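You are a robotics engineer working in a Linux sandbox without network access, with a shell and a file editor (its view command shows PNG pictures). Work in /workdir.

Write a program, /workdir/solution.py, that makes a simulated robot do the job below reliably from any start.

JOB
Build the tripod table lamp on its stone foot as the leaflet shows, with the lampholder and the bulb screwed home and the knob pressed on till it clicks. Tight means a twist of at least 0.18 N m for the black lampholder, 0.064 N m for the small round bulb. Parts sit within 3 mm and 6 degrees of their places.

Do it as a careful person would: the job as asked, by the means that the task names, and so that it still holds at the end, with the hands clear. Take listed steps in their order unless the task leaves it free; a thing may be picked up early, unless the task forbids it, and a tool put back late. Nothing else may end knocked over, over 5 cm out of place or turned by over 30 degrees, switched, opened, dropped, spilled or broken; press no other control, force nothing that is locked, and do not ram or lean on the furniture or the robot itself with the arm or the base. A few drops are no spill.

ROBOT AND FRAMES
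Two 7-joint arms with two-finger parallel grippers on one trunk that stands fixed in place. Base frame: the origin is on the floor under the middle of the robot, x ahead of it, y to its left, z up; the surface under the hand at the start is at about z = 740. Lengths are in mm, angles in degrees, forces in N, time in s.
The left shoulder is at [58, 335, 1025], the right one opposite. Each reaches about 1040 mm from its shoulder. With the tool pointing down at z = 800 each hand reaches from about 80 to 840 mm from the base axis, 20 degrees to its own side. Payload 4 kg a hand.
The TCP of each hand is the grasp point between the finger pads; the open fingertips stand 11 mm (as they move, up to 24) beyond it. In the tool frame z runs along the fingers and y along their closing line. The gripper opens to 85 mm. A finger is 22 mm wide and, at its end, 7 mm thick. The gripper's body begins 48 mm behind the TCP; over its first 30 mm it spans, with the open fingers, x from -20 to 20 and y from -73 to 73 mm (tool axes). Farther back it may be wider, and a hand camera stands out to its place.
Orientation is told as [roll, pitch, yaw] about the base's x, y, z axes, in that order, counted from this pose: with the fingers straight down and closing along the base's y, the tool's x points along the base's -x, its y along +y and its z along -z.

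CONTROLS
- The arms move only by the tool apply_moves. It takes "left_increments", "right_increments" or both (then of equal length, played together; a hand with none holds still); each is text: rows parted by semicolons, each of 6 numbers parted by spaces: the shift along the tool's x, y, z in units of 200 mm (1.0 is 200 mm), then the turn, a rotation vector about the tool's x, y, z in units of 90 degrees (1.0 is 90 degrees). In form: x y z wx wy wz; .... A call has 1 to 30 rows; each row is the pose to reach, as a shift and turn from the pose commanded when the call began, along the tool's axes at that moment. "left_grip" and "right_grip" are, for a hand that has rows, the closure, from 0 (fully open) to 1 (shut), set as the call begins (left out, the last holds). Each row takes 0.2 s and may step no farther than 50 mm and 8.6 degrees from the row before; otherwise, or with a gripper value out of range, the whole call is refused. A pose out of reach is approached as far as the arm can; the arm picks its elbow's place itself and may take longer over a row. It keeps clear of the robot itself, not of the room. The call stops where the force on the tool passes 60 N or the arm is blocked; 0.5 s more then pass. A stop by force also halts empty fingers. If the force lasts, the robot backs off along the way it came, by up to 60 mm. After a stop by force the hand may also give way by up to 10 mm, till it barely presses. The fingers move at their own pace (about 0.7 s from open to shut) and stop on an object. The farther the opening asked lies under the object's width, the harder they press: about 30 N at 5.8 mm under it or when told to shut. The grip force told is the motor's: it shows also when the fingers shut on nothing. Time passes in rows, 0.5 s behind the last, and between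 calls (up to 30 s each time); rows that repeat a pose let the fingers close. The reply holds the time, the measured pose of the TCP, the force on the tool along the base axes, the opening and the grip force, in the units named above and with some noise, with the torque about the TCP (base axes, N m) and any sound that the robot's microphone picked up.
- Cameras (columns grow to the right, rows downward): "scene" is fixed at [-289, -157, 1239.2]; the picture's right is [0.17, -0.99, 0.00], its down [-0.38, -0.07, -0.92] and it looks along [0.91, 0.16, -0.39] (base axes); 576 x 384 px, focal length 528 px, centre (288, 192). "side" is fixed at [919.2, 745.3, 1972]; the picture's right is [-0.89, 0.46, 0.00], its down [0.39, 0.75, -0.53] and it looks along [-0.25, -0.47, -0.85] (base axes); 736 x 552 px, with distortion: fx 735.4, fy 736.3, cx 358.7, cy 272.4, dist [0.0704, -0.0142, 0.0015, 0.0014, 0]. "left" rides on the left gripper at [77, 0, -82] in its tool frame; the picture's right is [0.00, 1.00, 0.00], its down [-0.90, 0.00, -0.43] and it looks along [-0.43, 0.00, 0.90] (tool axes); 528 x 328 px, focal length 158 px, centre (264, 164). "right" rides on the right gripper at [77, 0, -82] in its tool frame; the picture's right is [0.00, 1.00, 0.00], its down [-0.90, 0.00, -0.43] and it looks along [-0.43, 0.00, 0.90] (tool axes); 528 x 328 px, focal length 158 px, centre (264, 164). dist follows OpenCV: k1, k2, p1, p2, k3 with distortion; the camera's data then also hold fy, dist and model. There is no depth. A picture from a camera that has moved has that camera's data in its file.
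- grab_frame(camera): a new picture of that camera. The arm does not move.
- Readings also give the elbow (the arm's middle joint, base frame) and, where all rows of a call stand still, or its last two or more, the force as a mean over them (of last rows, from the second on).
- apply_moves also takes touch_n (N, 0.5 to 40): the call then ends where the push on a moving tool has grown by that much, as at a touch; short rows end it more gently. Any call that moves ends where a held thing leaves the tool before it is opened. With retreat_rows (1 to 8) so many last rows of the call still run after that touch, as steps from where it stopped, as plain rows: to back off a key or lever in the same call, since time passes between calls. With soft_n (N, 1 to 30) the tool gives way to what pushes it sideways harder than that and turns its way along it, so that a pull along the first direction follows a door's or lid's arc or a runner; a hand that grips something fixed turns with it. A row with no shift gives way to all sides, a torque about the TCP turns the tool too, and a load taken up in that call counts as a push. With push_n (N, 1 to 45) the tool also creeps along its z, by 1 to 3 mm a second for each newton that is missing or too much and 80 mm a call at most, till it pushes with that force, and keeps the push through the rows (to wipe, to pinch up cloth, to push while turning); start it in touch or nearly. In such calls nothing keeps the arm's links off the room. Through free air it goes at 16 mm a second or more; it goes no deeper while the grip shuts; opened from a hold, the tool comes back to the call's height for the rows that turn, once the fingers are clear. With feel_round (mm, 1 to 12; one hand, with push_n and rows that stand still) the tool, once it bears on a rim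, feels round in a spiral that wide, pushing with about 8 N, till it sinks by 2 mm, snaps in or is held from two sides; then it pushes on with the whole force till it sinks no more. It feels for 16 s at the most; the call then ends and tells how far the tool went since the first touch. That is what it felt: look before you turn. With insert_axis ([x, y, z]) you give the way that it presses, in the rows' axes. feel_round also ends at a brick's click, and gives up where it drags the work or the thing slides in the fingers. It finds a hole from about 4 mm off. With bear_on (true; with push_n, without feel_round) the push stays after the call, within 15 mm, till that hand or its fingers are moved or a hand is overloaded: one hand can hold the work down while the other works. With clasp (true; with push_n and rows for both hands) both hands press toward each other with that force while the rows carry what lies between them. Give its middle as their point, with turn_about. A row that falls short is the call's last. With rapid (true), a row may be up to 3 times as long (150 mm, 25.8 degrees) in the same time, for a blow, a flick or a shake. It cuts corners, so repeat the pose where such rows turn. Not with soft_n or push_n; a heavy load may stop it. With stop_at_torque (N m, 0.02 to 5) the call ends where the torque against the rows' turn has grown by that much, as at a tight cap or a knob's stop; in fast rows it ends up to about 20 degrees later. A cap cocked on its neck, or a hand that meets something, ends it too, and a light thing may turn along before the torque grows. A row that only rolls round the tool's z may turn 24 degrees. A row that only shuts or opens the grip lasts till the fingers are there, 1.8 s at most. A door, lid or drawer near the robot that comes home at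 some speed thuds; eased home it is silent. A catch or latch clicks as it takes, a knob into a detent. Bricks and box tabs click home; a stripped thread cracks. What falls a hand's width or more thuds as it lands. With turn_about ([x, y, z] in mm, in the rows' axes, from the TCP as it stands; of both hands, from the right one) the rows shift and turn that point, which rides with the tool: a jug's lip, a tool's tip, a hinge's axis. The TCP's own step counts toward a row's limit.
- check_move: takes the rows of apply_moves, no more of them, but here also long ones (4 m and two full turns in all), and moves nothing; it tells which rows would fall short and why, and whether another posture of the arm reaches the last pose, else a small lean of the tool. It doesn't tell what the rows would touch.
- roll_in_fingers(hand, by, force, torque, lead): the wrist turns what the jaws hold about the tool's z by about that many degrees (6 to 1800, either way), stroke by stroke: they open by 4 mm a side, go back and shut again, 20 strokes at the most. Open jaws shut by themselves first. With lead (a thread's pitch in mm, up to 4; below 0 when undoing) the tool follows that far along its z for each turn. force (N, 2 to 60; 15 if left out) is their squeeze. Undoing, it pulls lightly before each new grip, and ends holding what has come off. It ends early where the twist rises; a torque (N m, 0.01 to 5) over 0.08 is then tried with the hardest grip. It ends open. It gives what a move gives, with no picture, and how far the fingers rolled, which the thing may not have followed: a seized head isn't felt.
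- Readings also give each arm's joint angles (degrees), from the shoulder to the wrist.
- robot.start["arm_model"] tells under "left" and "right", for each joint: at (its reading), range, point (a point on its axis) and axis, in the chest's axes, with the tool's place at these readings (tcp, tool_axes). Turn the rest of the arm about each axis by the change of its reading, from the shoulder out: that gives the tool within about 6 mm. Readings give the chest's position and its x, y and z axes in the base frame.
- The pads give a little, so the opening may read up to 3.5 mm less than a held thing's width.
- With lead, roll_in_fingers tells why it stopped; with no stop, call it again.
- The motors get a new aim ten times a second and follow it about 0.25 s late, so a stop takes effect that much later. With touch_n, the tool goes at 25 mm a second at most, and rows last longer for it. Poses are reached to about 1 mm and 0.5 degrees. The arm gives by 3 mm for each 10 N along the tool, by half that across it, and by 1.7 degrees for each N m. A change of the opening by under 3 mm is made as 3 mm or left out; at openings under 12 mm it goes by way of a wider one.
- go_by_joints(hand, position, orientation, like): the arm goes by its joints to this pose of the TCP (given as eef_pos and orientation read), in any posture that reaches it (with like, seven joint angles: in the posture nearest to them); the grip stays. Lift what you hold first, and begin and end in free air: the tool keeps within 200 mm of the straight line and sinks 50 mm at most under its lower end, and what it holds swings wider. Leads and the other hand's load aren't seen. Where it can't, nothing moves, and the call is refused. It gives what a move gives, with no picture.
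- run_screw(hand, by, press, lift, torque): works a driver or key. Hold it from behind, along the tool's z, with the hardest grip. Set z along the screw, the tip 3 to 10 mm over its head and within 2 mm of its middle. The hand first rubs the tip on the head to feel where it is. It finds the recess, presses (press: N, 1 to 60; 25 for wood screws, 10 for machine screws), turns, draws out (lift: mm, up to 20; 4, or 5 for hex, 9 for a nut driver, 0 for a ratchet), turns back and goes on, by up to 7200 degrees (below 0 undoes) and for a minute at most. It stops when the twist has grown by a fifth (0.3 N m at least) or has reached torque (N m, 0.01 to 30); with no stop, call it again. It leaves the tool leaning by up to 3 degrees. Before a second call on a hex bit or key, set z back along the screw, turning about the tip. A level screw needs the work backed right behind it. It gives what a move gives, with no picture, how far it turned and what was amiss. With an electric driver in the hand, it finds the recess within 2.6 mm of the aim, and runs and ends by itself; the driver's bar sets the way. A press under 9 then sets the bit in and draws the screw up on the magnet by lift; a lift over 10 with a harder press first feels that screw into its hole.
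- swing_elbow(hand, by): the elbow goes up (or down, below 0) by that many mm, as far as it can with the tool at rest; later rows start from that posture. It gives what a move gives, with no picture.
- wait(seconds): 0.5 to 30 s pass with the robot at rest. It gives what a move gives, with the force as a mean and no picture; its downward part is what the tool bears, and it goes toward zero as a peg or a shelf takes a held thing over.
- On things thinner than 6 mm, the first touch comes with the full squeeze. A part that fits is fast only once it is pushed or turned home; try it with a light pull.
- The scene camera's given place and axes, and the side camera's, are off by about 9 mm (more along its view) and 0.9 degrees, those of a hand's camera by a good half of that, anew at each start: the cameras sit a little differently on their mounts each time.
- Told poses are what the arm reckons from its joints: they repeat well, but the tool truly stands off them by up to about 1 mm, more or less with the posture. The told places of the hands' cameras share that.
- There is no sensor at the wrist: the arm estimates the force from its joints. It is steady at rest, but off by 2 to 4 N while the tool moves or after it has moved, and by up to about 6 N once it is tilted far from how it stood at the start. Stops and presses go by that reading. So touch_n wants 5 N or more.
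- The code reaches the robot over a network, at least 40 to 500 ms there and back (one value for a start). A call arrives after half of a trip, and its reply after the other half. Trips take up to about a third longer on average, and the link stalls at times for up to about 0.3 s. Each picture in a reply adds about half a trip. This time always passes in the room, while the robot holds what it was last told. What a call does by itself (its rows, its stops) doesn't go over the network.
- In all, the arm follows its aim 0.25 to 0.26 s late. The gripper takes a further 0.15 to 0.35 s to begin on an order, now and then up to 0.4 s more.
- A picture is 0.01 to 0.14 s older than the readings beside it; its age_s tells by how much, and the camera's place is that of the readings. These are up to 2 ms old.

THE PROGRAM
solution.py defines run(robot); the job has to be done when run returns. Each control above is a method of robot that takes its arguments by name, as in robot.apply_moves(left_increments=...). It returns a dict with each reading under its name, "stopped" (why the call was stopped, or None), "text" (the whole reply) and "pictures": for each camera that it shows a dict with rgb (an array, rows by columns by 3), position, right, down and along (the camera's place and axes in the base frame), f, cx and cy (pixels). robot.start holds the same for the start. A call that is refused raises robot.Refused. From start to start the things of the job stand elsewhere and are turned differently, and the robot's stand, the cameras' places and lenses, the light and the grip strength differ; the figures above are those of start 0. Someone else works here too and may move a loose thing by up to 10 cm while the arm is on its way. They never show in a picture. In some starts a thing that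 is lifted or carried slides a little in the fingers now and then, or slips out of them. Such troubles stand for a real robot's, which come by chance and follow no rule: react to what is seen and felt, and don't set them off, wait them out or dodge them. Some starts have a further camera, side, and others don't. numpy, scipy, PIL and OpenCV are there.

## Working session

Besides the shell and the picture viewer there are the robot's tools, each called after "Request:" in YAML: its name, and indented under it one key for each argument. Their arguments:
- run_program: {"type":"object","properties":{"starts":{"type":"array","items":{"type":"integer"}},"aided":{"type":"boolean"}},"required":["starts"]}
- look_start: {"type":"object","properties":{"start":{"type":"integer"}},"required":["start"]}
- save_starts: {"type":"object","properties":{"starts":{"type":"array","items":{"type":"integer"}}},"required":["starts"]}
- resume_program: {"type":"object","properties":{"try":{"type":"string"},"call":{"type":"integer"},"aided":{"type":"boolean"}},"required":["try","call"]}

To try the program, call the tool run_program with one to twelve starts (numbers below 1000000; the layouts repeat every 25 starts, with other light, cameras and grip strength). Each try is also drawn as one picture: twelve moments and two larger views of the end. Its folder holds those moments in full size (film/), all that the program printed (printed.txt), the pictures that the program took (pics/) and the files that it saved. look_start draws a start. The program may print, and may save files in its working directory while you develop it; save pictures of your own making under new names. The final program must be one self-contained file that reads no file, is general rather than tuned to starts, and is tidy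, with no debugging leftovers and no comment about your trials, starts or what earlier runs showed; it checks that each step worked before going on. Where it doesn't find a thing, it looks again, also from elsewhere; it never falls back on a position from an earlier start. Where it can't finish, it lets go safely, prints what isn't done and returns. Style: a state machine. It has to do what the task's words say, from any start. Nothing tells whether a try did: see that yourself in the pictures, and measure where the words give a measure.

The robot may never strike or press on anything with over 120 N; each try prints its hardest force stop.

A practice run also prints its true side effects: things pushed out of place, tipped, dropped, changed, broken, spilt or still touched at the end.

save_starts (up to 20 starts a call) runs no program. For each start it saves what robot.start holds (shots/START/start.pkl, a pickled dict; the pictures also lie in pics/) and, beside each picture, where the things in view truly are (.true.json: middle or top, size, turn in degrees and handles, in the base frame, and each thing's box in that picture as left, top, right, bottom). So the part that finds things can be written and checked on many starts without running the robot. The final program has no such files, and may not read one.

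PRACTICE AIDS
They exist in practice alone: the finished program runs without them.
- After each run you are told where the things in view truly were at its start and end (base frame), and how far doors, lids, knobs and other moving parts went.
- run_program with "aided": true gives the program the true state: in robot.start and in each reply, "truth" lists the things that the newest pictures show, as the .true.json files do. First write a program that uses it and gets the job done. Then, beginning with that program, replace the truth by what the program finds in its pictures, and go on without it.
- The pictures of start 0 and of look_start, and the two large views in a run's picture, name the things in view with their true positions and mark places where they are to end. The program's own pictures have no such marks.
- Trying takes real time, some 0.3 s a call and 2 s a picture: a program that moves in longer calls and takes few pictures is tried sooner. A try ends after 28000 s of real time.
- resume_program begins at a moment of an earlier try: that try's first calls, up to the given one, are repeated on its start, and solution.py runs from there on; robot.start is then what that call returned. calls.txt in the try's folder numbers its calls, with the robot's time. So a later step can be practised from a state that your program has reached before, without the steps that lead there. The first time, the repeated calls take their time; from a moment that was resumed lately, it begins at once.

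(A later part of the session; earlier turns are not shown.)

```bash
cd /workdir; cat src/g_bench.py src/h_fitting.py
```

```text
# ---------------------------------------------------------------- getting about and finding things

# Where to look for the foot: the hand, and the bearing and distance from its shoulder.
OVERVIEWS = ((0, -25, 600), (0, 15, 480), (1, 20, 600), (1, -20, 520), (0, 55, 480), (1, 50, 480))
# What is looked for, and how: the spacing of the places and the turns that are tried, and the least match of colours and edges.
SEARCHES = {"foot": (8, (0,), 1.1), "leaflet": (10, range(0, 360, 5), 1.3), "shade": (6, (0,), 1.0),
            "board": (6, range(0, 360, 8), 0.85), "rack": (6, range(0, 360, 8), 1.25),
            "tube": (4, (0,), 1.2), "cup": (5, (0,), 1.2), "collar": (5, (0,), 1.25)}
KIT_SPREAD, MOVE_SPREAD = 480, 150
CONFIRMED = 0.55


class Moved(Trouble):
    """A thing is not where it was last seen."""

    def __init__(self, name):
        super().__init__("the %s is not where it was" % name)
        self.name = name


def freedom(name, turning=30.0):
    return 30, 30, 0, 0, 0, turning if name in ("foot", "leaflet", "shade", *TRAYS) else 0


class Bench:
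    """The two hands and the scene they work in."""

    def __init__(self, robot):
        self.robot, self.scene = robot, Scene()
        self.hands = [Hand(robot, "left"), Hand(robot, "right")]
        self.busy = list(self.hands)

    def nearest(self, point):
        return min(self.hands, key=lambda hand: norm(hand.shoulder - point))

    def cross(self, hand, goal):
        """Goes over everything to the lowest free place above the goal."""
        heights, skin = Heights(self.scene.cloud(), self.scene.unseen_top), hand.skin
        start, end = hand.aim, hand.unwound(goal)
        for _ in range(3):
            start, end = (hand.within_reach(heights.above(pose, skin)) for pose in (start, end))
        route = find_route(hand, start, end, skin, heights)
        if route is None:
            raise Trouble("the %s hand has no free way" % hand.side)
        rise, crossing, descent, roomy = route
        for stretch, step in (([start] + rise, 20), (crossing, 45 if roomy else 20), (descent, 20)):
            if stretch and (len(stretch) > 1 or norm(stretch[0].p - hand.aim.p) > 1):
                sinking = stretch[-1].p[2] < min(hand.aim.p[2], hand.aloft(stretch[-1]).p[2]) - 10
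                guard = {"touch_n": 15} if sinking else {}
                hand.sweep(thinned(hand.aim, stretch, step, step / 5.5), step=step, turn_step=step / 5.5, **guard)

    def travel(self, hand, goal):
        for other in self.busy:
            if other is not hand:
                self.cross(other, other.parked())
        self.busy = [hand]
        self.cross(hand, goal)

    def approach(self, hand, goal):
        self.travel(hand, goal)
        if norm(goal.p - hand.aim.p) > 1:
            hand.move(goal, step=8, touch_n=10)

    def look_at(self, hand, point, twist, height, tilt=25):
        """A picture from this height above a point of the table, or from as near to that as is free and in reach."""
        azimuth = bearing(point - hand.shoulder) + twist
        eye = np.array([point[0], point[1], TABLE_Z + height])
        pose = Pose(eye - tool_axes(azimuth, tilt) @ CAMERA_MOUNT.p, azimuth, tilt)
        self.travel(hand, hand.within_reach(hand.unwound(pose), 8))
        return hand.look()

    def look_round(self, hand, point, height=430):
        views = [self.look_at(hand, point, twist, height) for twist in (-75, 0, 75)]
        if not hand.mount.known:
            seat_camera(views)
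        return views

    def find(self, name, views, centre, half):
        """Looks for a thing in these pictures, round a place; tells whether they show it."""
        scene = self.scene
        thing = scene.group(name) if name in scene.things else joined(name, Frame(), TRAYS.get(name, {}))
        others, with_legs = scene.standing(thing.members), name == "foot" and thing.members & set(RACK_SLOTS)
        spacing, turns, least = (6, range(-56, 57, 8), 1.0) if with_legs else SEARCHES.get(name, (3, (0,), 1.2))
        places = area(centre, half, spacing, TABLE_Z)
        places = places[Heights(scene.cloud(thing.members), margin=4).free(places)]
        found = []
        for frame in scan(views, thing.shape, places, yaws(thing.frame.yaw + np.array(turns))):
            candidate = thing.at(frame)
            if name in MARKS and not with_legs:
                fit(views, {candidate: ON_TABLE}, (4, 3), others)
                turn_by_marks(views, candidate, *MARKS[name])
            fit(views, {candidate: freedom(name)}, (4, 3, 2), others)
            colours = likeness(views, thing.shape, candidate.frame.p[None], candidate.frame.R)[0]
            found.append((colours + support(views, candidate, others, 1.5)[0], candidate.frame))
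        quality, frame = max(found, key=lambda entry: entry[0])
        log("find", name, frame.p, frame.yaw, np.array([q for q, _ in found]))  #dbg
        if quality > least:
            fresh = name not in scene.things
            scene.place(name, frame)
            for rider, slot in TRAYS.get(name, {}).items() if fresh else ():
                scene.seat(rider, name, slot)
        return quality > least

    def find_foot(self):
        """Finds the foot; gives the hand that has looked at it and its pictures."""
        for index, way, distance in OVERVIEWS:
            spot = self.hands[index].shoulder + heading(way) * distance
            views = [self.look_at(self.hands[index], spot, 0, 445)]
            guess = scan(views, SHAPES["foot"], area(spot, 450, 8, TABLE_Z), [EYE], 1)[0].p
            log("overview", guess, likeness(views, SHAPES["foot"], guess[None]))  #dbg
            if likeness(views, SHAPES["foot"], guess[None])[0] > 0.45:
                hand = self.nearest(guess)
                views = self.look_round(hand, guess)
                if self.find("foot", views, guess, MOVE_SPREAD):
                    return hand, views
        raise Trouble("the foot is nowhere to be seen")

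    def survey(self):
        """Finds all things of the job."""
        hand, views = self.find_foot()
        centre, seen = self.scene["foot"].frame.p, list(views)
        spots = [centre + heading(bearing(centre) + way) * 260 for way in (90, 180, -90, 0)]
        while True:
            missing = [name for name in SEARCHES if name not in self.scene.things and not self.find(name, seen, centre, KIT_SPREAD)]
            if not missing:
                break
            if not spots:
                raise Trouble("not to be seen: the " + ", the ".join(missing))
            seen = views + self.look_round(self.nearest(spots[0]), spots.pop(0), 400)
        self.scene.unseen_top = TABLE_Z
        views = self.calibrate(hand, views)
        for twist in (60, -60, 120, -120):
            views.append(self.look_at(hand, self.scene["foot"].frame.p, twist, 260))
            self.confirm(views[-1:], "foot", 5)
            if turn_by_shaft(views[6:], self.scene["foot"]):
                return
        raise Trouble("the knob's shaft is not to be seen")

    def calibrate(self, hand, views=None):
        """Fits the camera's mount to pictures of the things from far and near; gives these pictures."""
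        scene = self.scene
        hand.set_opening(FULL_OPENING)
        views = views or self.look_round(hand, scene["foot"].frame.p, 400)
        views += [self.look_at(hand, scene["board"].frame.p, twist, 200, 10) for twist in (70, -70, 0)]
        views.append(self.look_at(hand, scene["foot"].frame.p, 0, 260))
        seat_camera(views)
        groups = scene.groups(["leaflet"])
        for reaches in ((4, 3, 2), (2, 1.5, 1.5)):
            fit(views, {group: freedom(group.name) for group in groups}, reaches, scene.standing(), mounts=[hand.mount])
        for group in groups:
            log("cal", group.name, group.frame.p, group.frame.yaw, *support(views, group, scene.standing()))  #dbg
            if support(views, group, scene.standing())[0] > CONFIRMED:
                scene.place(group.name, group.frame)
        log("mount", hand.side, hand.mount.offset)  #dbg
        hand.mount.fitted = True
        return views

    def search(self, hand, name):
        """Looks for a thing that is no longer where it was: from above that place, then from round about."""
        centre = self.scene[name].frame.p
        for shift in [0 * UP] + [heading(way) * 130 for way in (0, 120, 240)]:
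            if self.find(name, self.look_round(hand, centre + shift, 380), centre, MOVE_SPREAD + norm(shift)):
                return
        raise Trouble("the %s is nowhere to be seen" % name)

    def confirm(self, views, name, turning=2.0):
        """Fits a thing, and what it stands with, to these pictures. The newest of them must show it."""
        scene = self.scene
        group, others = scene.group(name), scene.standing()
        before = group.frame
        fit(views, {group: freedom(group.name, turning)}, (4, 3, 2, 1.5), others)
        share, count = support(views[-1:], group, others)
        log("confirm", group.name, group.frame.p - before.p, wrap(group.frame.yaw - before.yaw), share, count)  #dbg
        if share < CONFIRMED and count >= 15:
            raise Moved(group.name)
        scene.place(group.name, group.frame)
        if name != group.name:
            thing, play = scene[name].at(scene[name].frame), 0.3 if name in RACK_SLOTS else 2.0
            fit(views, {thing: (play, play, 0, 0, 0, 0)}, (2, 1.5, 1.5), others)
            share, count = support(views[-1:], thing, others)
            log("confirm", name, thing.frame.p - scene[name].frame.p, share, count)  #dbg
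            if share < 0.35 and count >= 10:
                raise Moved(name)
            scene.seat(name, group.name, group.frame.inverse() * thing.frame)

    def mind_neighbours(self, view, name):
        """Checks that the things round this one are still where they were."""
        scene = self.scene
        for group in scene.groups(["leaflet", scene.base_of(name)]):
            if norm(group.frame.p - scene[name].frame.p) < 280:
                share, count = support([view], group, scene.standing(), 2.0)
                if share < 0.45 and count >= 25:
                    log("neighbour", group.name, share, count)  #dbg
                    if self.find(group.name, [view], group.frame.p, MOVE_SPREAD) and norm(scene[group.name].frame.p - group.frame.p) > 6:
                        raise Trouble("the %s has been moved" % group.name)


# ---------------------------------------------------------------- fitting the parts

KNOB_HEIGHT = 16.0
TIGHT = "the twist at the wrist rose"


def spiral(rings, pitch=0.95):
    """Offsets to try round an aim, the nearest first and from side to side."""
    offsets = [0 * UP]
    for ring in range(1, rings + 1):
        ways = [60 * (sixth + (step + ring / 2) / ring) for step in range(ring) for sixth in (0, 3, 1, 4, 2, 5)]
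        offsets += [heading(way) * pitch * ring for way in ways]
    return offsets


class Fitter(Bench):
    """Takes the parts and puts them together."""

    def take(self, name, part, plan):
        hand = plan.hand

        def grasp():
            return levelled(spun(self.scene[name].frame, plan.spin) * plan.grip)
        hand.set_opening(part.wide)
        self.travel(hand, hand.aloft(grasp()))
        views = [hand.look()]
        self.confirm(views, name)
        self.mind_neighbours(views[0], name)
        self.approach(hand, grasp().shifted(UP * 25))
        views.append(hand.look())
        self.confirm(views, name)
        hand.move(grasp().shifted(UP * 20))
        hand.move(grasp(), step=4, touch_n=8)
        hand.grasp(self.scene[name].at(spun(self.scene[name].frame, plan.spin)), part.width)
        self.scene.remove(name)

    def shift_foot(self, plan):
        """Carries the bare foot to its site, just clear of the table."""
        hand, site = plan.hand, plan.path[-1]
        self.take("foot", FOOT, plan)
        hand.rise(10, step=3)
        hand.move(hand.pose_for(site.shifted(UP * 10)), step=8, turn_step=3)
        hand.lower(hand.pose_for(site.shifted(-UP * 2)), force=12, step=1)
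        self.scene.place("foot", standing(*hand.carried.p[:2], TABLE_Z, hand.carried.yaw - plan.spin))
        self.let_go(hand, FOOT.wide)
        self.confirm([self.look_at(hand, site.p, twist, 300) for twist in (-50, 50)], "foot", 10)

    def let_go(self, hand, opening, rise=45):
        hand.release(opening)
        hand.rise(rise)

    def aim(self, plan):
        """Brings the part over its place, and takes a fresh bearing on the lamp."""
        hand = plan.hand

        def hover():
            return hand.pose_for(self.scene["foot"].frame * plan.path[-1])
        self.travel(hand, hand.aloft(hover().shifted(-heading(hover().azimuth) * 60)))
        views = [hand.look()]
        hand.track_load(views[-1])
        self.confirm(views, "foot")
        self.mind_neighbours(views[0], "foot")
        self.approach(hand, hover())
        views.append(hand.look())
        hand.track_load(views[-1])
        self.confirm(views, "foot")

    def probe(self, hand, mouth, depth):
        """Comes down on the mouth, free of the arm's own small errors, and goes on till it touches; gives the level then."""
        bias = 0 * UP
        for above in (10, 6, 3):
            goal = mouth.shifted(UP * above)
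            hand.move(hand.pose_for(goal).shifted(bias), step=3)
            bias = bias + goal.p - hand.carried.p
        for down, step in ((min(depth, 7), 1.0), (depth - 9, 3.0), (depth, 1.5)):
            goal = hand.pose_for(mouth.shifted(bias - UP * down))
            if goal.p[2] < hand.aim.p[2] - 0.5 and hand.lower(goal, step=step):
                break
        return hand.level

    def insert(self, name, plan, rings):
        """Feels the part into its place, trying round the aim where it meets a rim."""
        hand, part, foot = plan.hand, PARTS[name], self.scene["foot"].frame
        seat = foot * plan.path[0]
        mouth = seat.shifted(UP * (part.mouth - part.seat))
        hand.move(*[hand.pose_for(foot * frame) for frame in plan.path[:0:-1]])
        hand.move(hand.pose_for(mouth.shifted(UP * 14)), step=5, touch_n=7)
        deep_enough = part.rest + 2.5
        if part.mouth - part.rest < 6:
            rim = self.probe(hand, mouth.shifted(heading(hand.aim.azimuth) * 4.5), 6)
            log("rim", rim)  #dbg
            deep_enough = (rim + rim - part.mouth + part.rest) / 2
            hand.rise(8, step=3)
        for offset in spiral(rings):
            level = self.probe(hand, mouth.shifted(offset), part.mouth - part.rest + 5)
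            log("try", name, offset[:2], "level %.1f" % level, "off", mouth.into(hand.carried.p)[:2], "F", hand.force)  #dbg
            if level < deep_enough:
                return
            hand.move(hand.aim.shifted(UP * (part.mouth + 12 - level)), step=4)
            hand.track_load(hand.look())
        raise Trouble("the %s does not go in" % name)

    def leave(self, name, plan):
        """Lets go of a part that is in its place, and draws the hand clear."""
        hand, part = plan.hand, PARTS[name]
        self.scene.seat(name, "foot", plan.path[0])
        if part is LEG:
            hand.release(17)
            out = self.scene[name].frame.R[:, 0]
            hand.move(hand.aim.shifted(out * 4 + UP * 12), hand.aim.shifted(out * 10 + UP * 45), step=8)
        else:
            self.let_go(hand, part.wide, 30)

    def press_knob(self, hand):
        """Presses the knob with the edge of the shut fingers till it clicks."""
        hand.set_opening(0)
        edge = hand.aim.R @ (2 - PAD_HALF, 0, finger_tip(0))
        on_top = Pose(self.scene["knob"].frame.p + UP * KNOB_HEIGHT - edge, hand.aim.azimuth, hand.aim.tilt)
        for step in (1.5, 3.0, 4.5):
            hand.move(on_top.shifted(UP * 14), on_top.shifted(UP * 5), step=5)
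            hand.lower(on_top.shifted(-UP * 25), force=38, step=step)
            note(hand, "pressed")  #dbg
            hand.move(on_top.shifted(UP * 25), step=8)
            if hand.clicked:
                return
        raise Trouble("the knob does not click")

    def screw(self, name, plan):
        """Turns a part that sits on its thread till it is tight."""
        hand, part, (lead, torque) = plan.hand, PARTS[name], THREADS[name]
        expected, rolled = 360 * (part.rest - part.seat) / lead, 0.0
        self.scene.seat(name, "foot", plan.path[0])
        hand.load, tight = None, False
        while not tight and rolled < 2 * expected:
            hand.reply = self.robot.roll_in_fingers(hand=hand.side, by=720, force=20, torque=torque, lead=lead)
            rolled += max(1.0, float(re.search(r"fingers rolled: (-?[\d.]+)", hand.reply["text"]).group(1)))
            tight = TIGHT in (hand.reply["stopped"] or "")
            log("rolled", rolled, hand.reply["stopped"], hand.tool.p)  #dbg
        hand.aim = hand.measured()
        self.let_go(hand, max(part.wide, hand.opening))
        hand.reset_aim()
        if not tight or rolled < 0.5 * expected:
            raise Trouble("the %s has not been screwed home" % name)

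    def check(self, name, hand):
        """Looks whether the part stands in its place on the lamp."""
        scene = self.scene
        self.travel(hand, hand.aloft(hand.aim))
        views = [hand.look()]
        self.confirm(views, "foot", 6 if name in THREADS else 2)
        thing = scene[name].at(scene[name].frame)
        fit(views, {thing: (1, 1, 3, 2, 2, 2)}, (3, 2, 1.5), scene.standing())
        share, count = support(views, thing, scene.standing())
        off = scene[name].frame.inverse() * thing.frame
        log("check", name, off.p, turn_of(off.R), share, count)  #dbg
```

```bash
cd /workdir; cat src/i_job.py src/e_scene.py hooks.py
```

```text
# ---------------------------------------------------------------- the job

ATTEMPTS = 6


class Job:
    """The state machine. Each state is a method that gives the next one; a Trouble leads to `recover`."""

    def __init__(self, robot):
        self.robot, self.fitter = robot, Fitter(robot)
        self.to_do = list(PARTS)
        self.plan = self.trouble = self.origin = None
        self.surveyed = self.sited = False
        self.failures = 0

    def run(self):
        state = self.survey
        while state:
            TAG[0] = state.__name__ + " " + (self.to_do or [""])[0]  #dbg
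            checkpoint(self, state)  #dbg
            try:
                state = state()
            except (Trouble, self.robot.Refused) as trouble:
                log("TROUBLE", trouble)  #dbg
                self.trouble, self.failures = trouble, self.failures + 1
                state = None if state == self.give_up else self.recover if self.failures < ATTEMPTS else self.give_up

    @property
    def scene(self):
        return self.fitter.scene

    @property
    def name(self):
        return self.to_do[0]

    def ready(self, hand):
        """Tells whether the hand's camera was calibrated already, and sees to it if not."""
        was_fitted = hand.mount.fitted
        if not was_fitted:
            self.fitter.calibrate(hand)
        return was_fitted

    def survey(self):
        self.fitter.survey()
        self.surveyed, self.failures = True, 0
        return self.site

    def site(self):
        """Brings the foot to where every step can be done, unless it stands there."""
        site, foot = choose_site(self.scene, self.fitter.hands), self.scene["foot"].frame
        if site is None:
            raise Trouble("there is no place to build the lamp")
        if norm(site.p - foot.p) > 1 or abs(wrap(site.yaw - foot.yaw)) > 1:
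            self.plan = plan_shift(self.scene, site, self.fitter.hands)
            self.ready(self.plan.hand)
            self.fitter.shift_foot(self.plan)
        self.sited, self.failures = True, 0
        return self.choose

    def choose(self):
        self.plan = plan_part(self.scene, self.name, self.fitter.hands)
        if self.plan is None:
            raise Trouble("no grip on the %s is in reach and clear" % self.name)
        log("=====", self.name, self.plan.hand.side, levelled(self.plan.grip).tilt, levelled(self.plan.grip).azimuth, self.plan.worth)  #dbg
        return self.take if self.ready(self.plan.hand) else self.choose

    def take(self):
        self.origin = spun(self.scene[self.name].frame, self.plan.spin)
        self.fitter.take(self.name, PARTS[self.name], self.plan)
        self.plan.hand.rise(30, step=6)
        return self.aim

    def aim(self):
        self.fitter.aim(self.plan)
        return self.insert

    def insert(self):
        self.plan.hand.clicked = False
        self.fitter.insert(self.name, self.plan, 2 if self.failures < 1 else 3)
        return self.fasten

    def fasten(self):
        if self.name in THREADS:
            self.fitter.screw(self.name, self.plan)
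        else:
            self.fitter.leave(self.name, self.plan)
        if self.name == "knob":
            self.fitter.press_knob(self.plan.hand)
        return self.check

    def check(self):
        self.fitter.check(self.name, self.plan.hand)
        self.to_do.pop(0)
        self.failures = 0
        return self.choose if self.to_do else self.finish

    def recover(self):
        """Gets clear, looks again for what has moved, and takes the work up where it stands."""
        hand = self.fitter.busy[0]
        hand.rest(1.0)
        hand.look()  #dbg
        if not self.surveyed:
            return self.survey
        if hand.load and hand.opening < hand.held_at - 4:
            dropped(self, hand)  #dbg
            return self.give_up
        if not hand.load:
            hand.set_opening(max(hand.opening, PARTS[self.name].wide))
        hand.rise(30)
        if isinstance(self.trouble, Moved):
            self.fitter.search(hand, self.trouble.name)
        if not self.sited:
            return self.site
        if hand.load:
            way = plan_put(self.scene, self.name, hand, hand.hold.inverse())
            if way is None:
                return self.give_up
            self.plan.path = way[1]
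            return self.aim
        return self.check if self.scene.base_of(self.name) == "foot" else self.choose

    def finish(self):
        for hand in self.fitter.busy:
            self.fitter.cross(hand, hand.parked())
        print("The lamp is built.")

    def give_up(self):
        print("Not done: %s (%s)." % (", ".join(self.to_do), self.trouble))
        for hand in self.fitter.busy:
            self.fitter.cross(hand, hand.parked())


def run(robot):
    Job(robot).run()


# ---------------------------------------------------------------- the scene

CELL = 4.0
MAP_CORNER, MAP_SIZE = np.array([-400.0, -1200.0]), np.array([480, 600])
TRAVEL_MARGIN = 12.0
TRAVEL_FLOOR = TABLE_Z + ROD_TOP + 30


class Scene:
    """The things on the table. A rider stands in a tray or on the foot, and goes where that goes."""

    def __init__(self):
        self.things, self.riders = {}, {}
        self.unseen_top = TABLE_Z + SHAPES["leaflet"].height

    def __getitem__(self, name):
        return self.things[name]

    def copy(self):
        scene = copy.copy(self)
        scene.things, scene.riders = {name: thing.at(thing.frame) for name, thing in self.things.items()}, dict(self.riders)
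        return scene

    def place(self, name, frame):
        """The thing stands by itself at this frame."""
        self.riders.pop(name, None)
        self.things.setdefault(name, Thing(name, frame)).frame = frame
        for rider, (base, slot) in self.riders.items():
            if base == name:
                self.things[rider].frame = frame * slot

    def seat(self, name, base, slot):
        self.place(name, self.things[base].frame * slot)
        self.riders[name] = (base, slot)

    def remove(self, name):
        self.riders.pop(name, None)
        return self.things.pop(name)

    def base_of(self, name):
        return self.riders[name][0] if name in self.riders else name

    def slots(self, base):
        return {name: slot for name, (other, slot) in self.riders.items() if other == base}

    def group(self, name):
        """The thing together with what it stands in and what stands in that, as one."""
        base = self.things[self.base_of(name)]
        return joined(base.name, base.frame, self.slots(base.name))

    def groups(self, without=()):
        return [self.group(name) for name in self.things if name not in self.riders and name not in without]

    def standing(self, without=()):
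        return [thing for name, thing in self.things.items() if name not in without]

    def cloud(self, without=()):
        return np.vstack([np.zeros((0, 3))] + [thing.cloud for thing in self.standing(without)])


def joined(base, frame, slots):
    pieces = [(SHAPES[name.split()[0]], slot, 0.5) for name, slot in slots.items()]
    pieces.insert(len(pieces) if base in TRAYS else 0, (SHAPES[base.split()[0]], Frame(), 1.0))
    shape = Shape(SHAPES[base.split()[0]].radius, max(piece.height + slot.p[2] for piece, slot, _ in pieces))
    for piece in pieces:
        shape.include(*piece)
    return Thing(base, frame, shape, slots)


class Heights:
    """The tops of all things as a map, grown by a margin."""

    def __init__(self, cloud, floor=TABLE_Z, margin=TRAVEL_MARGIN):
        tops = np.full(MAP_SIZE, floor, np.float32)
        np.maximum.at(tops, self.cells(cloud), cloud[:, 2])
        size = 2 * int(np.ceil(margin / CELL)) + 1
        self.tops = cv2.dilate(tops, cv2.getStructuringElement(cv2.MORPH_ELLIPSE, (size, size))) + margin

    def free(self, places):
        """Which of these places on the table have nothing on them."""
        return self.tops[self.cells(places)] <= self.tops.min() + 2

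    @staticmethod
    def cells(points):
        return tuple(((points[:, :2] - MAP_CORNER) / CELL).astype(int).clip(0, MAP_SIZE - 1).T)

    def lift(self, pose, skin):
        """How much higher the hand and its load must be to pass over everything."""
        points = pose.out(skin)
        return float((self.tops[self.cells(points)] - points[:, 2]).max())

    def above(self, pose, skin):
        return pose.shifted(UP * max(0.0, self.lift(pose, skin)))


def clearance(pose, opening, cloud, cap=15.0):
    """The gap between the hand and the nearest of these points."""
    local = pose.into(cloud)
    local = local[(np.abs(local[:, 0] - 24) < 84 + cap) & (np.abs(local[:, 1]) < 75 + cap) & (local[:, 2] < 25 + cap)]
    gap = cap
    for solid in hand_solids(opening):
        low, high = solid.corners.min(axis=0) - cap, solid.corners.max(axis=0) + cap
        near = local[np.all((local > low) & (local < high), axis=1)]
        if len(near):
            gap = min(gap, float(solid.distance(near).min()))
    return gap


def routes(arm, start, goal, skin):
    """Ways from one pose to another, as (rise, crossing, descent, whether it is a roomy one); the roomier ones first."""
    a, b = arm.polar(start), arm.polar(goal)
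    extent = max(norm(goal.p - start.p), 3 * abs(b[3] - a[3]), 5 * abs(b[4] - a[4]), 10 * abs(b[0] - a[0]))
    if extent < 130:
        yield [], [start.toward(goal, share) for share in np.linspace(0, 1, int(extent / 12) + 2)[1:]], [], True
    level = max(a[2], b[2])
    floor = max(level, TRAVEL_FLOOR - min(((pose.out(skin) - pose.p)[:, 2].min() for pose in (start, goal))))
    high, low = list(floor + np.arange(0, 200, 30)), list(np.arange(floor - 30, level - 1, -30))
    plain, bowed = ((0, 0), (0, 1)), ((-70, 0), (70, 0), (-150, 0))
    for heights, shapes in ((high, plain), (high, bowed), (low, plain + bowed)):
        for z, (bow, upright) in itertools.product(heights, shapes):
            shares = np.linspace(0, 1, int((extent + 3 * abs(bow)) / 12) + 2)
            way = a + (b - a) * shares[:, None]
            way[:, 1] += bow * np.sin(np.pi * shares)
            way[:, 2] = z
            way[:, 4] *= 1 - upright * np.sin(np.pi * shares)
            crossing = [arm.from_polar(polar) for polar in way]
            rise = [arm.from_polar(np.r_[a[:2], h, a[3:]]) for h in np.arange(z, a[2] + 3, -14)[::-1]]
            descent = [arm.from_polar(np.r_[b[:2], h, b[3:]]) for h in np.arange(z - 14, b[2] + 3, -14)]
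            yield rise, crossing[1:], descent + [goal], heights is high and not bow


def find_route(arm, start, goal, skin, heights):
    """The first way that is in reach and clear of everything, or None."""
    least = min(0.0, arm.ease(start), arm.ease(goal)) - 3
    for route in routes(arm, start, goal, skin):
        if all(arm.ease(pose) >= least and heights.lift(pose, skin) < 2 for stretch in route[:3] for pose in stretch):
            return route
    return None
import pickle,time,builtins,os,sys,traceback
np.set_printoptions(precision=2,suppress=True,linewidth=170)
SHOTS=[]; T0=time.time(); TAG=['']
def log(*a):
    builtins.print('[%d|%d]'%(time.time()-T0,len(SHOTS)),*[('%.2f'%x if isinstance(x,float) else x) for x in a],file=open('log.txt','a'))
def keep(hand,picture):
    SHOTS.append(dict(tag=TAG[0],cam=hand.side,pic=picture,last={k:v for k,v in hand.reply.items() if k not in('pictures','text','truth')},mount=hand.mount.offset.copy(),load=hand.load and (hand.load.name,hand.hold.p,hand.hold.R),known=hand.mount.known))
def dump():
    pickle.dump(SHOTS,open('shots.pkl','wb'))
def note(hand,what=''):
    r=hand.reply; snd=[l for l in r['text'].splitlines() if 'sound' in l.lower() or 'heard' in l.lower()]
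    log(what,hand.side,'p',hand.tool.p,'d',hand.tool.p-hand.aim.p,'F',hand.force,'op',hand.opening,'g',hand.read('gripper_force'),'stop',r['stopped'],snd,'J',np.round(hand.read('joint angles')).astype(int),'ease %.0f tw %.0f'%(hand.ease(hand.aim),hand.twist(hand.aim)))
class Traced:
    def __init__(s,robot): s.robot=robot; s.start=robot.start; s.Refused=robot.Refused; s.n=0
    def __getattr__(s,name):
        f=getattr(s.robot,name)
        def call(**k):
            r=f(**k); s.n+=1
            if name=='grab_frame': txt='#%d'%len(SHOTS)
            else:
                h=k.get('hand') or ('left' if 'left_increments' in k else 'right' if 'right_increments' in k else None)
                a={x:(('%d rows -> '%(y.count(';')+1))+str(np.array([float(q) for q in y.split(';')[-1].split()])*[200,200,200,90,90,90]) if x.endswith('increments') else y) for x,y in k.items()}
                extra=[l for l in r['text'].splitlines() if not l.startswith(('left_','right_','chest','t: ','left joints allow','right joints allow'))]
                txt='%s'%a
                if h and h+'_eef_pos' in r: txt+='\n      => t%s p%s o%s F%s T%s op%s J%s'%(r['t'],r[h+'_eef_pos'],r[h+'_orientation'],r[h+'_wrist_force'],r[h+'_torque'],r[h+'_opening'],np.round(r[h+'_joint angles']).astype(int))
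                if extra: txt+='\n      !! '+' | '.join(extra)
            builtins.print(s.n,name,txt,file=open('trace.txt','a'))
            return r
        return call

def start_no():
    try: return int(os.getcwd().split('start')[-1])
    except Exception: return 0

def fr(f): return None if f is None else (f.p,f.R)
def unfr(f): return None if f is None else Frame(*f)
def checkpoint(J,state):
    B=J.fitter; name=state.__name__
    if name not in('site','choose','insert','fasten','recover'): return
    P=J.plan
    d=dict(n=B.robot.n,state=name,things={k:fr(t.frame) for k,t in B.scene.things.items()},riders={k:(b,fr(f)) for k,(b,f) in B.scene.riders.items()},top=B.scene.unseen_top,
       hands=[dict(aim=(h.aim.p,h.aim.azimuth,h.aim.tilt),mount=(h.mount.offset,h.mount.known,h.mount.fitted),load=h.load and h.load.name,hold=fr(h.hold),first=fr(h.first_hold),seen=h.first_seen and (fr(h.first_seen[0]),)+tuple(h.first_seen[1:]),held_at=h.held_at) for h in B.hands],busy=[h.side for h in B.busy],
       plan=P and (P.worth,P.hand.side,fr(P.grip),P.spin,[fr(f) for f in P.path]),origin=fr(J.origin),trouble=J.trouble and (type(J.trouble).__name__,str(J.trouble),getattr(J.trouble,'name',None)),
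       plain={k:v for k,v in J.__dict__.items() if isinstance(v,(bool,int,float,str,list,set))})
    fn='ck_%03d_%s_%s.pkl'%(B.robot.n,name,(J.to_do or [''])[0].replace(' ',''))
    pickle.dump(d,open(fn,'wb'))
    if name in('choose','recover'): dump()
def restore(J,d):
    B=J.fitter; B.scene.unseen_top=d['top']
    for k,f in d['things'].items(): B.scene.place(k,unfr(f))
    B.scene.riders={k:(b,unfr(f)) for k,(b,f) in d['riders'].items()}
    for h,s in zip(B.hands,d['hands']):
        h.aim=Pose(*s['aim']); h.mount.offset,h.mount.known,h.mount.fitted=s['mount']; h.load=s['load'] and Thing(s['load'],Frame()); h.hold=unfr(s['hold']); h.first_hold=unfr(s['first']); h.first_seen=s['seen'] and (unfr(s['seen'][0]),)+tuple(s['seen'][1:]); h.held_at=s['held_at']
    B.busy=[h for h in B.hands if h.side in d['busy']]; B.robot.n=d['n']; J.__dict__.update(d['plain']); J.origin=unfr(d['origin'])
    if d['plan']: w,side,g,sp,path=d['plan']; J.plan=Plan(w,next(h for h in B.hands if h.side==side),unfr(g),sp,[unfr(f) for f in path])
    if d['trouble']: c,m,n=d['trouble']; J.trouble=Moved(n) if c=='Moved' else globals().get(c,Trouble)(m)
    for h in B.hands: h.rest()
    return getattr(J,d['state'])
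def dropped(J,hand):
    c=hand.tool.p.copy(); name=hand.load.name; hand.load=None; log('DROPPED',name,c,hand.reply['text'][-300:])
    hand.set_opening(85); hand.rise(30); J.fitter.look_round(hand,c,380)
def run(robot):
    J=Job(Traced(robot))
    if CK:
        first=restore(J,CK); J.survey=first
    try: J.run()
    except Exception: log(traceback.format_exc())
    log('END',J.to_do); dump()
```

```bash
cd /workdir; cat src/c_vision.py
```

```text
# ---------------------------------------------------------------- seeing

def band(values, low, high, soft):
    return np.clip(np.minimum(values - low, high - values) / soft + 0.5, 0, 1)


# Each colour is a range of lightness, redness and yellowness: logarithms, counted from the table's wood.
COLOURS = {
    "table": ((-0.55, 0.4), (-0.04, 0.04), (-0.08, 0.12)),
    "stone": ((-0.5, 0.3), (-0.14, -0.02), (-0.27, -0.09)),
    "wood": ((-0.85, -0.24), (0.005, 0.11), (-0.07, 0.11)),
    "oak": ((-0.9, 0.25), (0.04, 0.2), (0.09, 0.42)),
    "brass": ((-1.2, 1.0), (-0.1, 0.3), (0.24, 2.0)),
    "navy": ((-3.0, -0.35), (-0.4, 0.0), (-2.0, -0.21)),
    "white": ((-0.08, 1.0), (-0.13, 0.02), (-0.3, -0.07)),
    "opal": ((-1.0, 1.0), (-0.13, 0.0), (-0.28, -0.07)),
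    "black": ((-4.0, -0.7), (-0.2, 0.06), (-0.4, -0.05)),
    "cream": ((-0.22, 0.6), (-0.08, 0.04), (-0.13, 0.1)),
    "walnut": ((-1.3, -0.1), (0.11, 0.5), (0.03, 0.33)),
}


class Thing:
    """A thing of the job and where it was last seen."""

    def __init__(self, name, frame, shape=None, members=()):
        self.name, self.frame, self.members = name, frame, {name, *members}
        self.shape = shape or SHAPES[name.split()[0]]

    def at(self, frame):
        return Thing(self.name, frame, self.shape, self.members)

    @property
    def cloud(self):
        return self.frame.out(self.shape.cloud)


class Mount:
    """How a hand's camera truly sits on its tool, and how far its focal length is off."""

    def __init__(self):
        self.offset = np.zeros(7)
        self.known = self.fitted = False

    @property
    def frame(self):
        return CAMERA_MOUNT * Frame(self.offset[:3], turn(self.offset[3:6]))


class View:
    """A picture of a hand's camera, with the tool's pose and what it held at that time."""

    def __init__(self, picture, mount, tool, opening, load=None):
        self.mount, self.tool, self.opening, self.loads = mount, tool, opening, [load] if load else []
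        self.focal, self.centre = picture["f"], np.array([picture["cx"], picture["cy"]]) - 0.5
        self.image = cv2.GaussianBlur(np.asarray(picture["rgb"], np.float32), (0, 0), 0.6)
        self.size = np.array(self.image.shape[1::-1])
        self.maps = {}
        self.tones = self.relative_tones()

    def relative_tones(self):
        logs = np.log(self.image + 4)
        tones = np.dstack([logs.mean(axis=2), logs[..., 0] - logs[..., 1], logs[..., :2].mean(axis=2) - logs[..., 2]])
        upper = tones[:self.size[1] * 3 // 5].reshape(-1, 3)
        lit = upper[upper[:, 0] > np.percentile(upper[:, 0], 35)]
        wooden = lit[lit[:, 2] > np.percentile(lit[:, 2], 90) - 0.12]
        return tones - np.median(wooden, axis=0) + (0.05, 0, 0)

    @property
    def camera(self):
        return self.tool * self.mount.frame

    def project(self, points):
        """Pixels and depths of points in the base frame."""
        local = self.camera.into(points)
        depth = local[..., 2]
        return local[..., :2] / np.maximum(depth, 3)[..., None] * (self.focal + self.mount.offset[6]) + self.centre, depth

    def inside(self, pixels, depth, border=3):
        return np.all((pixels > border) & (pixels < self.size - 1 - border), axis=-1) & (depth > 25)

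    def colour(self, name):
        if name not in self.maps:
            bands = [band(self.tones[..., i], *COLOURS[name][i], soft) for i, soft in enumerate((0.2, 0.04, 0.06))]
            self.maps[name] = np.prod(bands, axis=0)
            if name == "brass":
                self.maps[name] = np.maximum(self.maps[name], band(self.tones[..., 0], 0.42, 2, 0.1) * (self.tones[..., 2] > -0.12))
        return self.maps[name]

    def clear(self):
        """Where the picture is not covered by the hand or its load."""
        if "clear" not in self.maps:
            mask = np.ones(self.image.shape[:2], np.uint8)
            bodies = [self.tool.out(solid.corners) for solid in finger_solids(self.opening) + HAND_BODY[:1]]
            for corners in bodies + [load.frame.out(solid.corners) for load in self.loads for solid in load.shape.solids]:
                pixels = self.project(corners)[0].clip(-3000, 3000)
                cv2.fillConvexPoly(mask, cv2.convexHull(pixels.astype(np.int32)), 0)
            self.maps["clear"] = cv2.erode(mask, np.ones((3, 3), np.uint8), iterations=2 if self.mount.known else 7)
        return self.maps["clear"]

    def sample(self, name, points):
        """The share of a colour at these points, and whether they are in view."""
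        pixels, depth = self.project(points)
        u, v = np.moveaxis(np.round(pixels.clip(0, self.size - 1)).astype(int), -1, 0)
        return self.colour(name)[v, u], self.inside(pixels, depth) & (self.clear()[v, u] > 0)

    def hidden(self, points, others):
        eye = self.camera.p
        hidden = np.zeros(len(points), bool)
        for solid in finger_solids(self.opening) + HAND_BODY[:1]:
            hidden |= solid.hides(self.tool.into(points), self.tool.into(eye), 1.5 if self.mount.known else 5)
        for other in others:
            local, local_eye = other.frame.into(points), other.frame.into(eye)
            rays = unit(local - local_eye)
            for solid in other.shape.solids:
                near = np.linalg.norm(np.cross(rays, solid.middle - local_eye), axis=1) < solid.extent + 2
                if near.any():
                    hidden[near] |= solid.hides(local[near], local_eye, 1.0) & (solid.distance(local[near]) > 1.2)
        return hidden

    def edges(self, thing, reach, others=()):
        """Looks for a thing's edges near where they should be.

        Gives the model's points, their normals in the picture, how far along these the edges lie, their strength and weight.
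        """
        frame = thing.frame
        points, tangents, outward, steps, weights = thing.shape.outline(frame.into(self.camera.p))
        points, tangents, outward = frame.out(points), tangents @ frame.R.T, outward @ frame.R.T
        pixels, depth = self.project(points)
        along = self.project(points + tangents * 0.5)[0] - pixels
        keep = self.inside(pixels, depth) & (np.linalg.norm(along, axis=1) > 0.1 * self.focal / np.maximum(depth, 1))
        if thing.name != "pads":
            keep &= ~self.hidden(points, [thing] + [other for other in [*others, *self.loads] if other.name not in thing.members])
        if not keep.any():
            return np.zeros((0, 3)), np.zeros((0, 2)), np.zeros(0), np.zeros(0), np.zeros(0)
        points, pixels, along, outward, steps = points[keep], pixels[keep], unit(along[keep]), outward[keep], steps[keep]
        normals = along[:, ::-1] * (1, -1)
        normals *= np.where(np.sum((self.project(points + outward * 0.5)[0] - pixels) * normals, axis=1) < 0, -1, 1)[:, None]
        offsets = np.arange(-reach - 1, reach + 1.01, 0.25)
        profile = 0
        for slide in (-0.7, 0, 0.7):
            at = (pixels[:, None] + normals[:, None] * offsets[:, None] + along[:, None] * slide).astype(np.float32)
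            profile = profile + cv2.remap(self.image, at[..., 0], at[..., 1], cv2.INTER_CUBIC, borderMode=cv2.BORDER_REPLICATE) / 3
        change, offsets = profile[:, :-4] - profile[:, 4:], offsets[2:-2]
        size = np.linalg.norm(change, axis=2)
        agree = np.einsum("nkc,nc->nk", change, steps) / (size + 1e-6)
        size = size * np.where(steps.any(axis=1)[:, None], np.clip(0.3 + 2 * agree, 0.15, 1), 1)
        peaks = (size[:, 1:-1] >= size[:, 2:]) & (size[:, 1:-1] > size[:, :-2])
        merit = peaks * size[:, 1:-1] ** 0.7 * np.exp(-0.5 * (offsets[1:-1] / reach) ** 2)
        rows, best = np.arange(len(points)), merit.argmax(axis=1) + 1
        before, peak, after = size[rows, best - 1], size[rows, best], size[rows, best + 1]
        shift = offsets[best] + 0.125 * (before - after) / np.minimum(before - 2 * peak + after, -1e-6)
        found = merit.max(axis=1) > 0
        return points, normals, np.where(found, shift, 0), np.where(found, peak, 0), weights[keep]

    def pulls(self, points, normals):
        """How far each edge moves along its normal in the picture for a shift of its point, and for the focal length."""
        camera = self.camera
        local = camera.into(points)
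        across = np.sum(local[:, :2] * normals, axis=1) / local[:, 2]
        return (np.column_stack([normals, -across]) * (self.focal / local[:, 2:])) @ camera.R.T, across


ON_TABLE = (30, 30, 0, 0, 0, 0)
MOUNT_SPREAD = np.array([3.5, 3.5, 7, 0.5, 0.5, 0.5, 0.8])
EDGE_NOISE = 0.45


def fit(views, freedom, reaches, others=(), axes=EYE, mounts=(), pivot=None):
    """Moves things until their edges lie on those in the pictures.

    freedom maps each thing to the spread of its shift along, and turn about, the given axes.
    The mounts that are named are adjusted too, and then the finger pads count as well.
    """
    things, mounts = list(freedom), list(mounts)
    spread = np.concatenate([np.array(freedom[t], float) for t in things] + [MOUNT_SPREAD for _ in mounts]
                            + [np.full(3, 0.35 if mounts else 0.0) for _ in views])
    state = np.zeros(len(spread))
    first_mount, first_view = 6 * len(things), 6 * len(things) + 7 * len(mounts)
    for k, mount in enumerate(mounts):
        state[first_mount + 7 * k:first_mount + 7 * k + 7] = mount.offset
    centres = [t.frame.p.copy() if pivot is None else t.frame.out(pivot) for t in things]
    free = spread > 0
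    for reach in reaches:
        blocks, misses, weights = [], [], []
        for v, view in enumerate(views):
            pads = [Thing("pads", view.tool, pads_shape(view.opening))] if view.mount in mounts and view.opening > 40 else []
            for k, thing in enumerate(things + pads):
                points, normals, shift, strength, trust = view.edges(thing, reach, others)
                pull, across = view.pulls(points, normals)
                block = np.zeros((len(points), len(spread)))
                if k < len(things):
                    block[:, 6 * k:6 * k + 6] = np.hstack([pull @ axes, np.radians(np.cross(points - centres[k], pull)) @ axes])
                    block[:, first_view + 3 * v:first_view + 3 * v + 3] = -pull
                    shift = shift + pull @ state[first_view + 3 * v:first_view + 3 * v + 3]
                if view.mount in mounts:
                    camera, m = view.camera, first_mount + 7 * mounts.index(view.mount)
                    swing = np.radians(np.cross(points - camera.p, pull))
                    block[:, m:m + 7] = np.column_stack([-pull @ camera.R, -swing @ camera.R, across])
                blocks.append(block)
                misses.append(shift)
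                weights.append(trust * np.clip((strength - 2) / 14, 0, 1) / EDGE_NOISE ** 2)
        if not blocks:
            return
        block, miss, weight = np.vstack(blocks)[:, free], np.concatenate(misses), np.concatenate(weights)
        move, prior = np.zeros(free.sum()), 1 / spread[free] ** 2
        for _ in range(6):
            robust = weight / (1 + ((miss - block @ move) / max(0.35, reach / 4)) ** 2)
            move = np.linalg.solve(block.T @ (block * robust[:, None]) + np.diag(prior), block.T @ (robust * miss) - prior * state[free])
        step = np.zeros(len(spread))
        step[free] = move
        state += step
        for k, thing in enumerate(things):
            shift, spin = axes @ step[6 * k:6 * k + 3], turn(axes @ step[6 * k + 3:6 * k + 6])
            thing.frame = Frame(centres[k] + shift + spin @ (thing.frame.p - centres[k]), spin @ thing.frame.R)
            centres[k] = centres[k] + shift
        for k, mount in enumerate(mounts):
            mount.offset = state[first_mount + 7 * k:first_mount + 7 * k + 7].copy()


def seat_camera(views):
    """A first fit of one camera's mount: to the fingers, which alone stay the same in all its pictures."""
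    view = copy.copy(views[0])
    view.image = np.percentile([v.image for v in views], 60, axis=0).astype(np.float32)
    tries = []
    for along in (0, -9, 9):
        view.mount.offset = np.r_[0, 0, along, np.zeros(4)]
        fit([view], {}, (12, 8, 5, 3, 2), mounts=[view.mount])
        tries.append((support([view], Thing("pads", view.tool, pads_shape(view.opening)))[0], view.mount.offset))
    view.mount.offset = max(tries, key=lambda entry: entry[0])[1]
    view.mount.known = True


def support(views, thing, others=(), slack=1.0):
    """The share of a thing's edges that the pictures show where they should be, and how many were in view."""
    hits = []
    for view in views:
        _, _, shift, strength, _ = view.edges(thing, slack + 0.5, others)
        hits.append((np.abs(shift) < slack) * np.clip((strength - 4) / 5, 0, 1))
    hits = np.concatenate(hits)
    return (float(hits.mean()) if len(hits) else 0.0), len(hits)


def likeness(views, shape, places, axes=EYE, patches=None):
    """How well the colours in the pictures agree with the shape standing at each of these places."""
    score, scale = np.zeros(len(places)), 0.0
    for colour, points, weight in patches or shape.patches:
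        at = places[:, None] + points @ axes.T
        total, count = np.zeros(len(places)), np.zeros(len(places))
        for view in views:
            share, seen = view.sample(colour, at)
            trust = seen * np.minimum(1.0, 400 / np.linalg.norm(places - view.camera.p, axis=1))[:, None] ** 3
            total += (share * trust).sum(axis=1)
            count += trust.sum(axis=1)
        score += weight * total / (count + 0.12 * len(points))
        scale += max(weight, 0)
    return score / scale


def scan(views, shape, places, turns, count=3):
    """The likeliest frames of a shape among these places and turns, by colour."""
    rough_patches = [(colour, points[::max(1, len(points) // 4)], weight) for colour, points, weight in shape.patches[:2]]
    found = []
    for axes in turns:
        rough = likeness(views, shape, places, axes, rough_patches)
        likely = places[np.argsort(-rough)[:300 + 3000 // len(turns)]]
        scores = likeness(views, shape, likely, axes)
        found += [(scores[i], likely[i], axes) for i in np.argsort(-scores)[:200]]
    best = []
    for _, place, axes in sorted(found, key=lambda entry: -entry[0]):
        if all(norm(place - other.p) > 0.5 * max(shape.radius, 15) for other in best):
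            best.append(Frame(place, axes))
            if len(best) == count:
                break
    return best


def yaws(angles):
    return [turn((0, 0, angle)) for angle in angles]


def lightness(views, points):
    """The mean lightness that the pictures show at these points."""
    total, count = 0.0, 1e-6
    for view in views:
        pixels, depth = view.project(points)
        u, v = np.moveaxis(np.round(pixels.clip(0, view.size - 1)).astype(int), -1, 0)
        trust = view.inside(pixels, depth) * view.clear()[v, u] / np.maximum(depth, 100) ** 2 * 1e5
        total, count = total + view.tones[v, u, 0] * trust, count + trust
    return total / count


# The three marks that tell how a round thing is turned: their radii, their height, and whether they are light or dark.
MARKS = {"foot": ((48, 51, 54), FOOT_TOP, -1), "shade": (range(38, 70, 5), 91.5, 1)}


def turn_by_marks(views, thing, radii, z, sign):
    """Turns a thing so that its three marks lie where the pictures are lightest (sign 1) or darkest (sign -1)."""
    angles = np.arange(-60, 60, 1.5)
    marks = np.array([[heading(angle + mark) * r + UP * z for mark in SOCKET_ANGLES for r in radii] for angle in angles])
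    thing.frame = spun(thing.frame, angles[np.argmax(sign * lightness(views, thing.frame.out(marks)).mean(axis=1))])


def turn_by_shaft(views, foot):
    """Turns the foot by thirds till its shaft is where the pictures show one; tells whether that was plain to see."""
    frames = [spun(foot.frame, angle) for angle in (0, 120, 240)]
    strengths = [np.concatenate([view.edges(Thing("shaft", frame), 1.5, [foot])[3] for view in views]) for frame in frames]
    marks = np.array([np.median(strength) if len(strength) else 0.0 for strength in strengths])
    foot.frame = frames[marks.argmax()]
    log("shaft", marks)  #dbg
    return marks.max() > 1.8 * np.median(marks) + 1


def area(centre, half, spacing, z):
    steps = np.arange(-(half // spacing), half // spacing + 1) * spacing
    x, y = np.meshgrid(centre[0] + steps, centre[1] + steps)
    return np.column_stack([x.ravel(), y.ravel(), np.full(x.size, float(z))])
```

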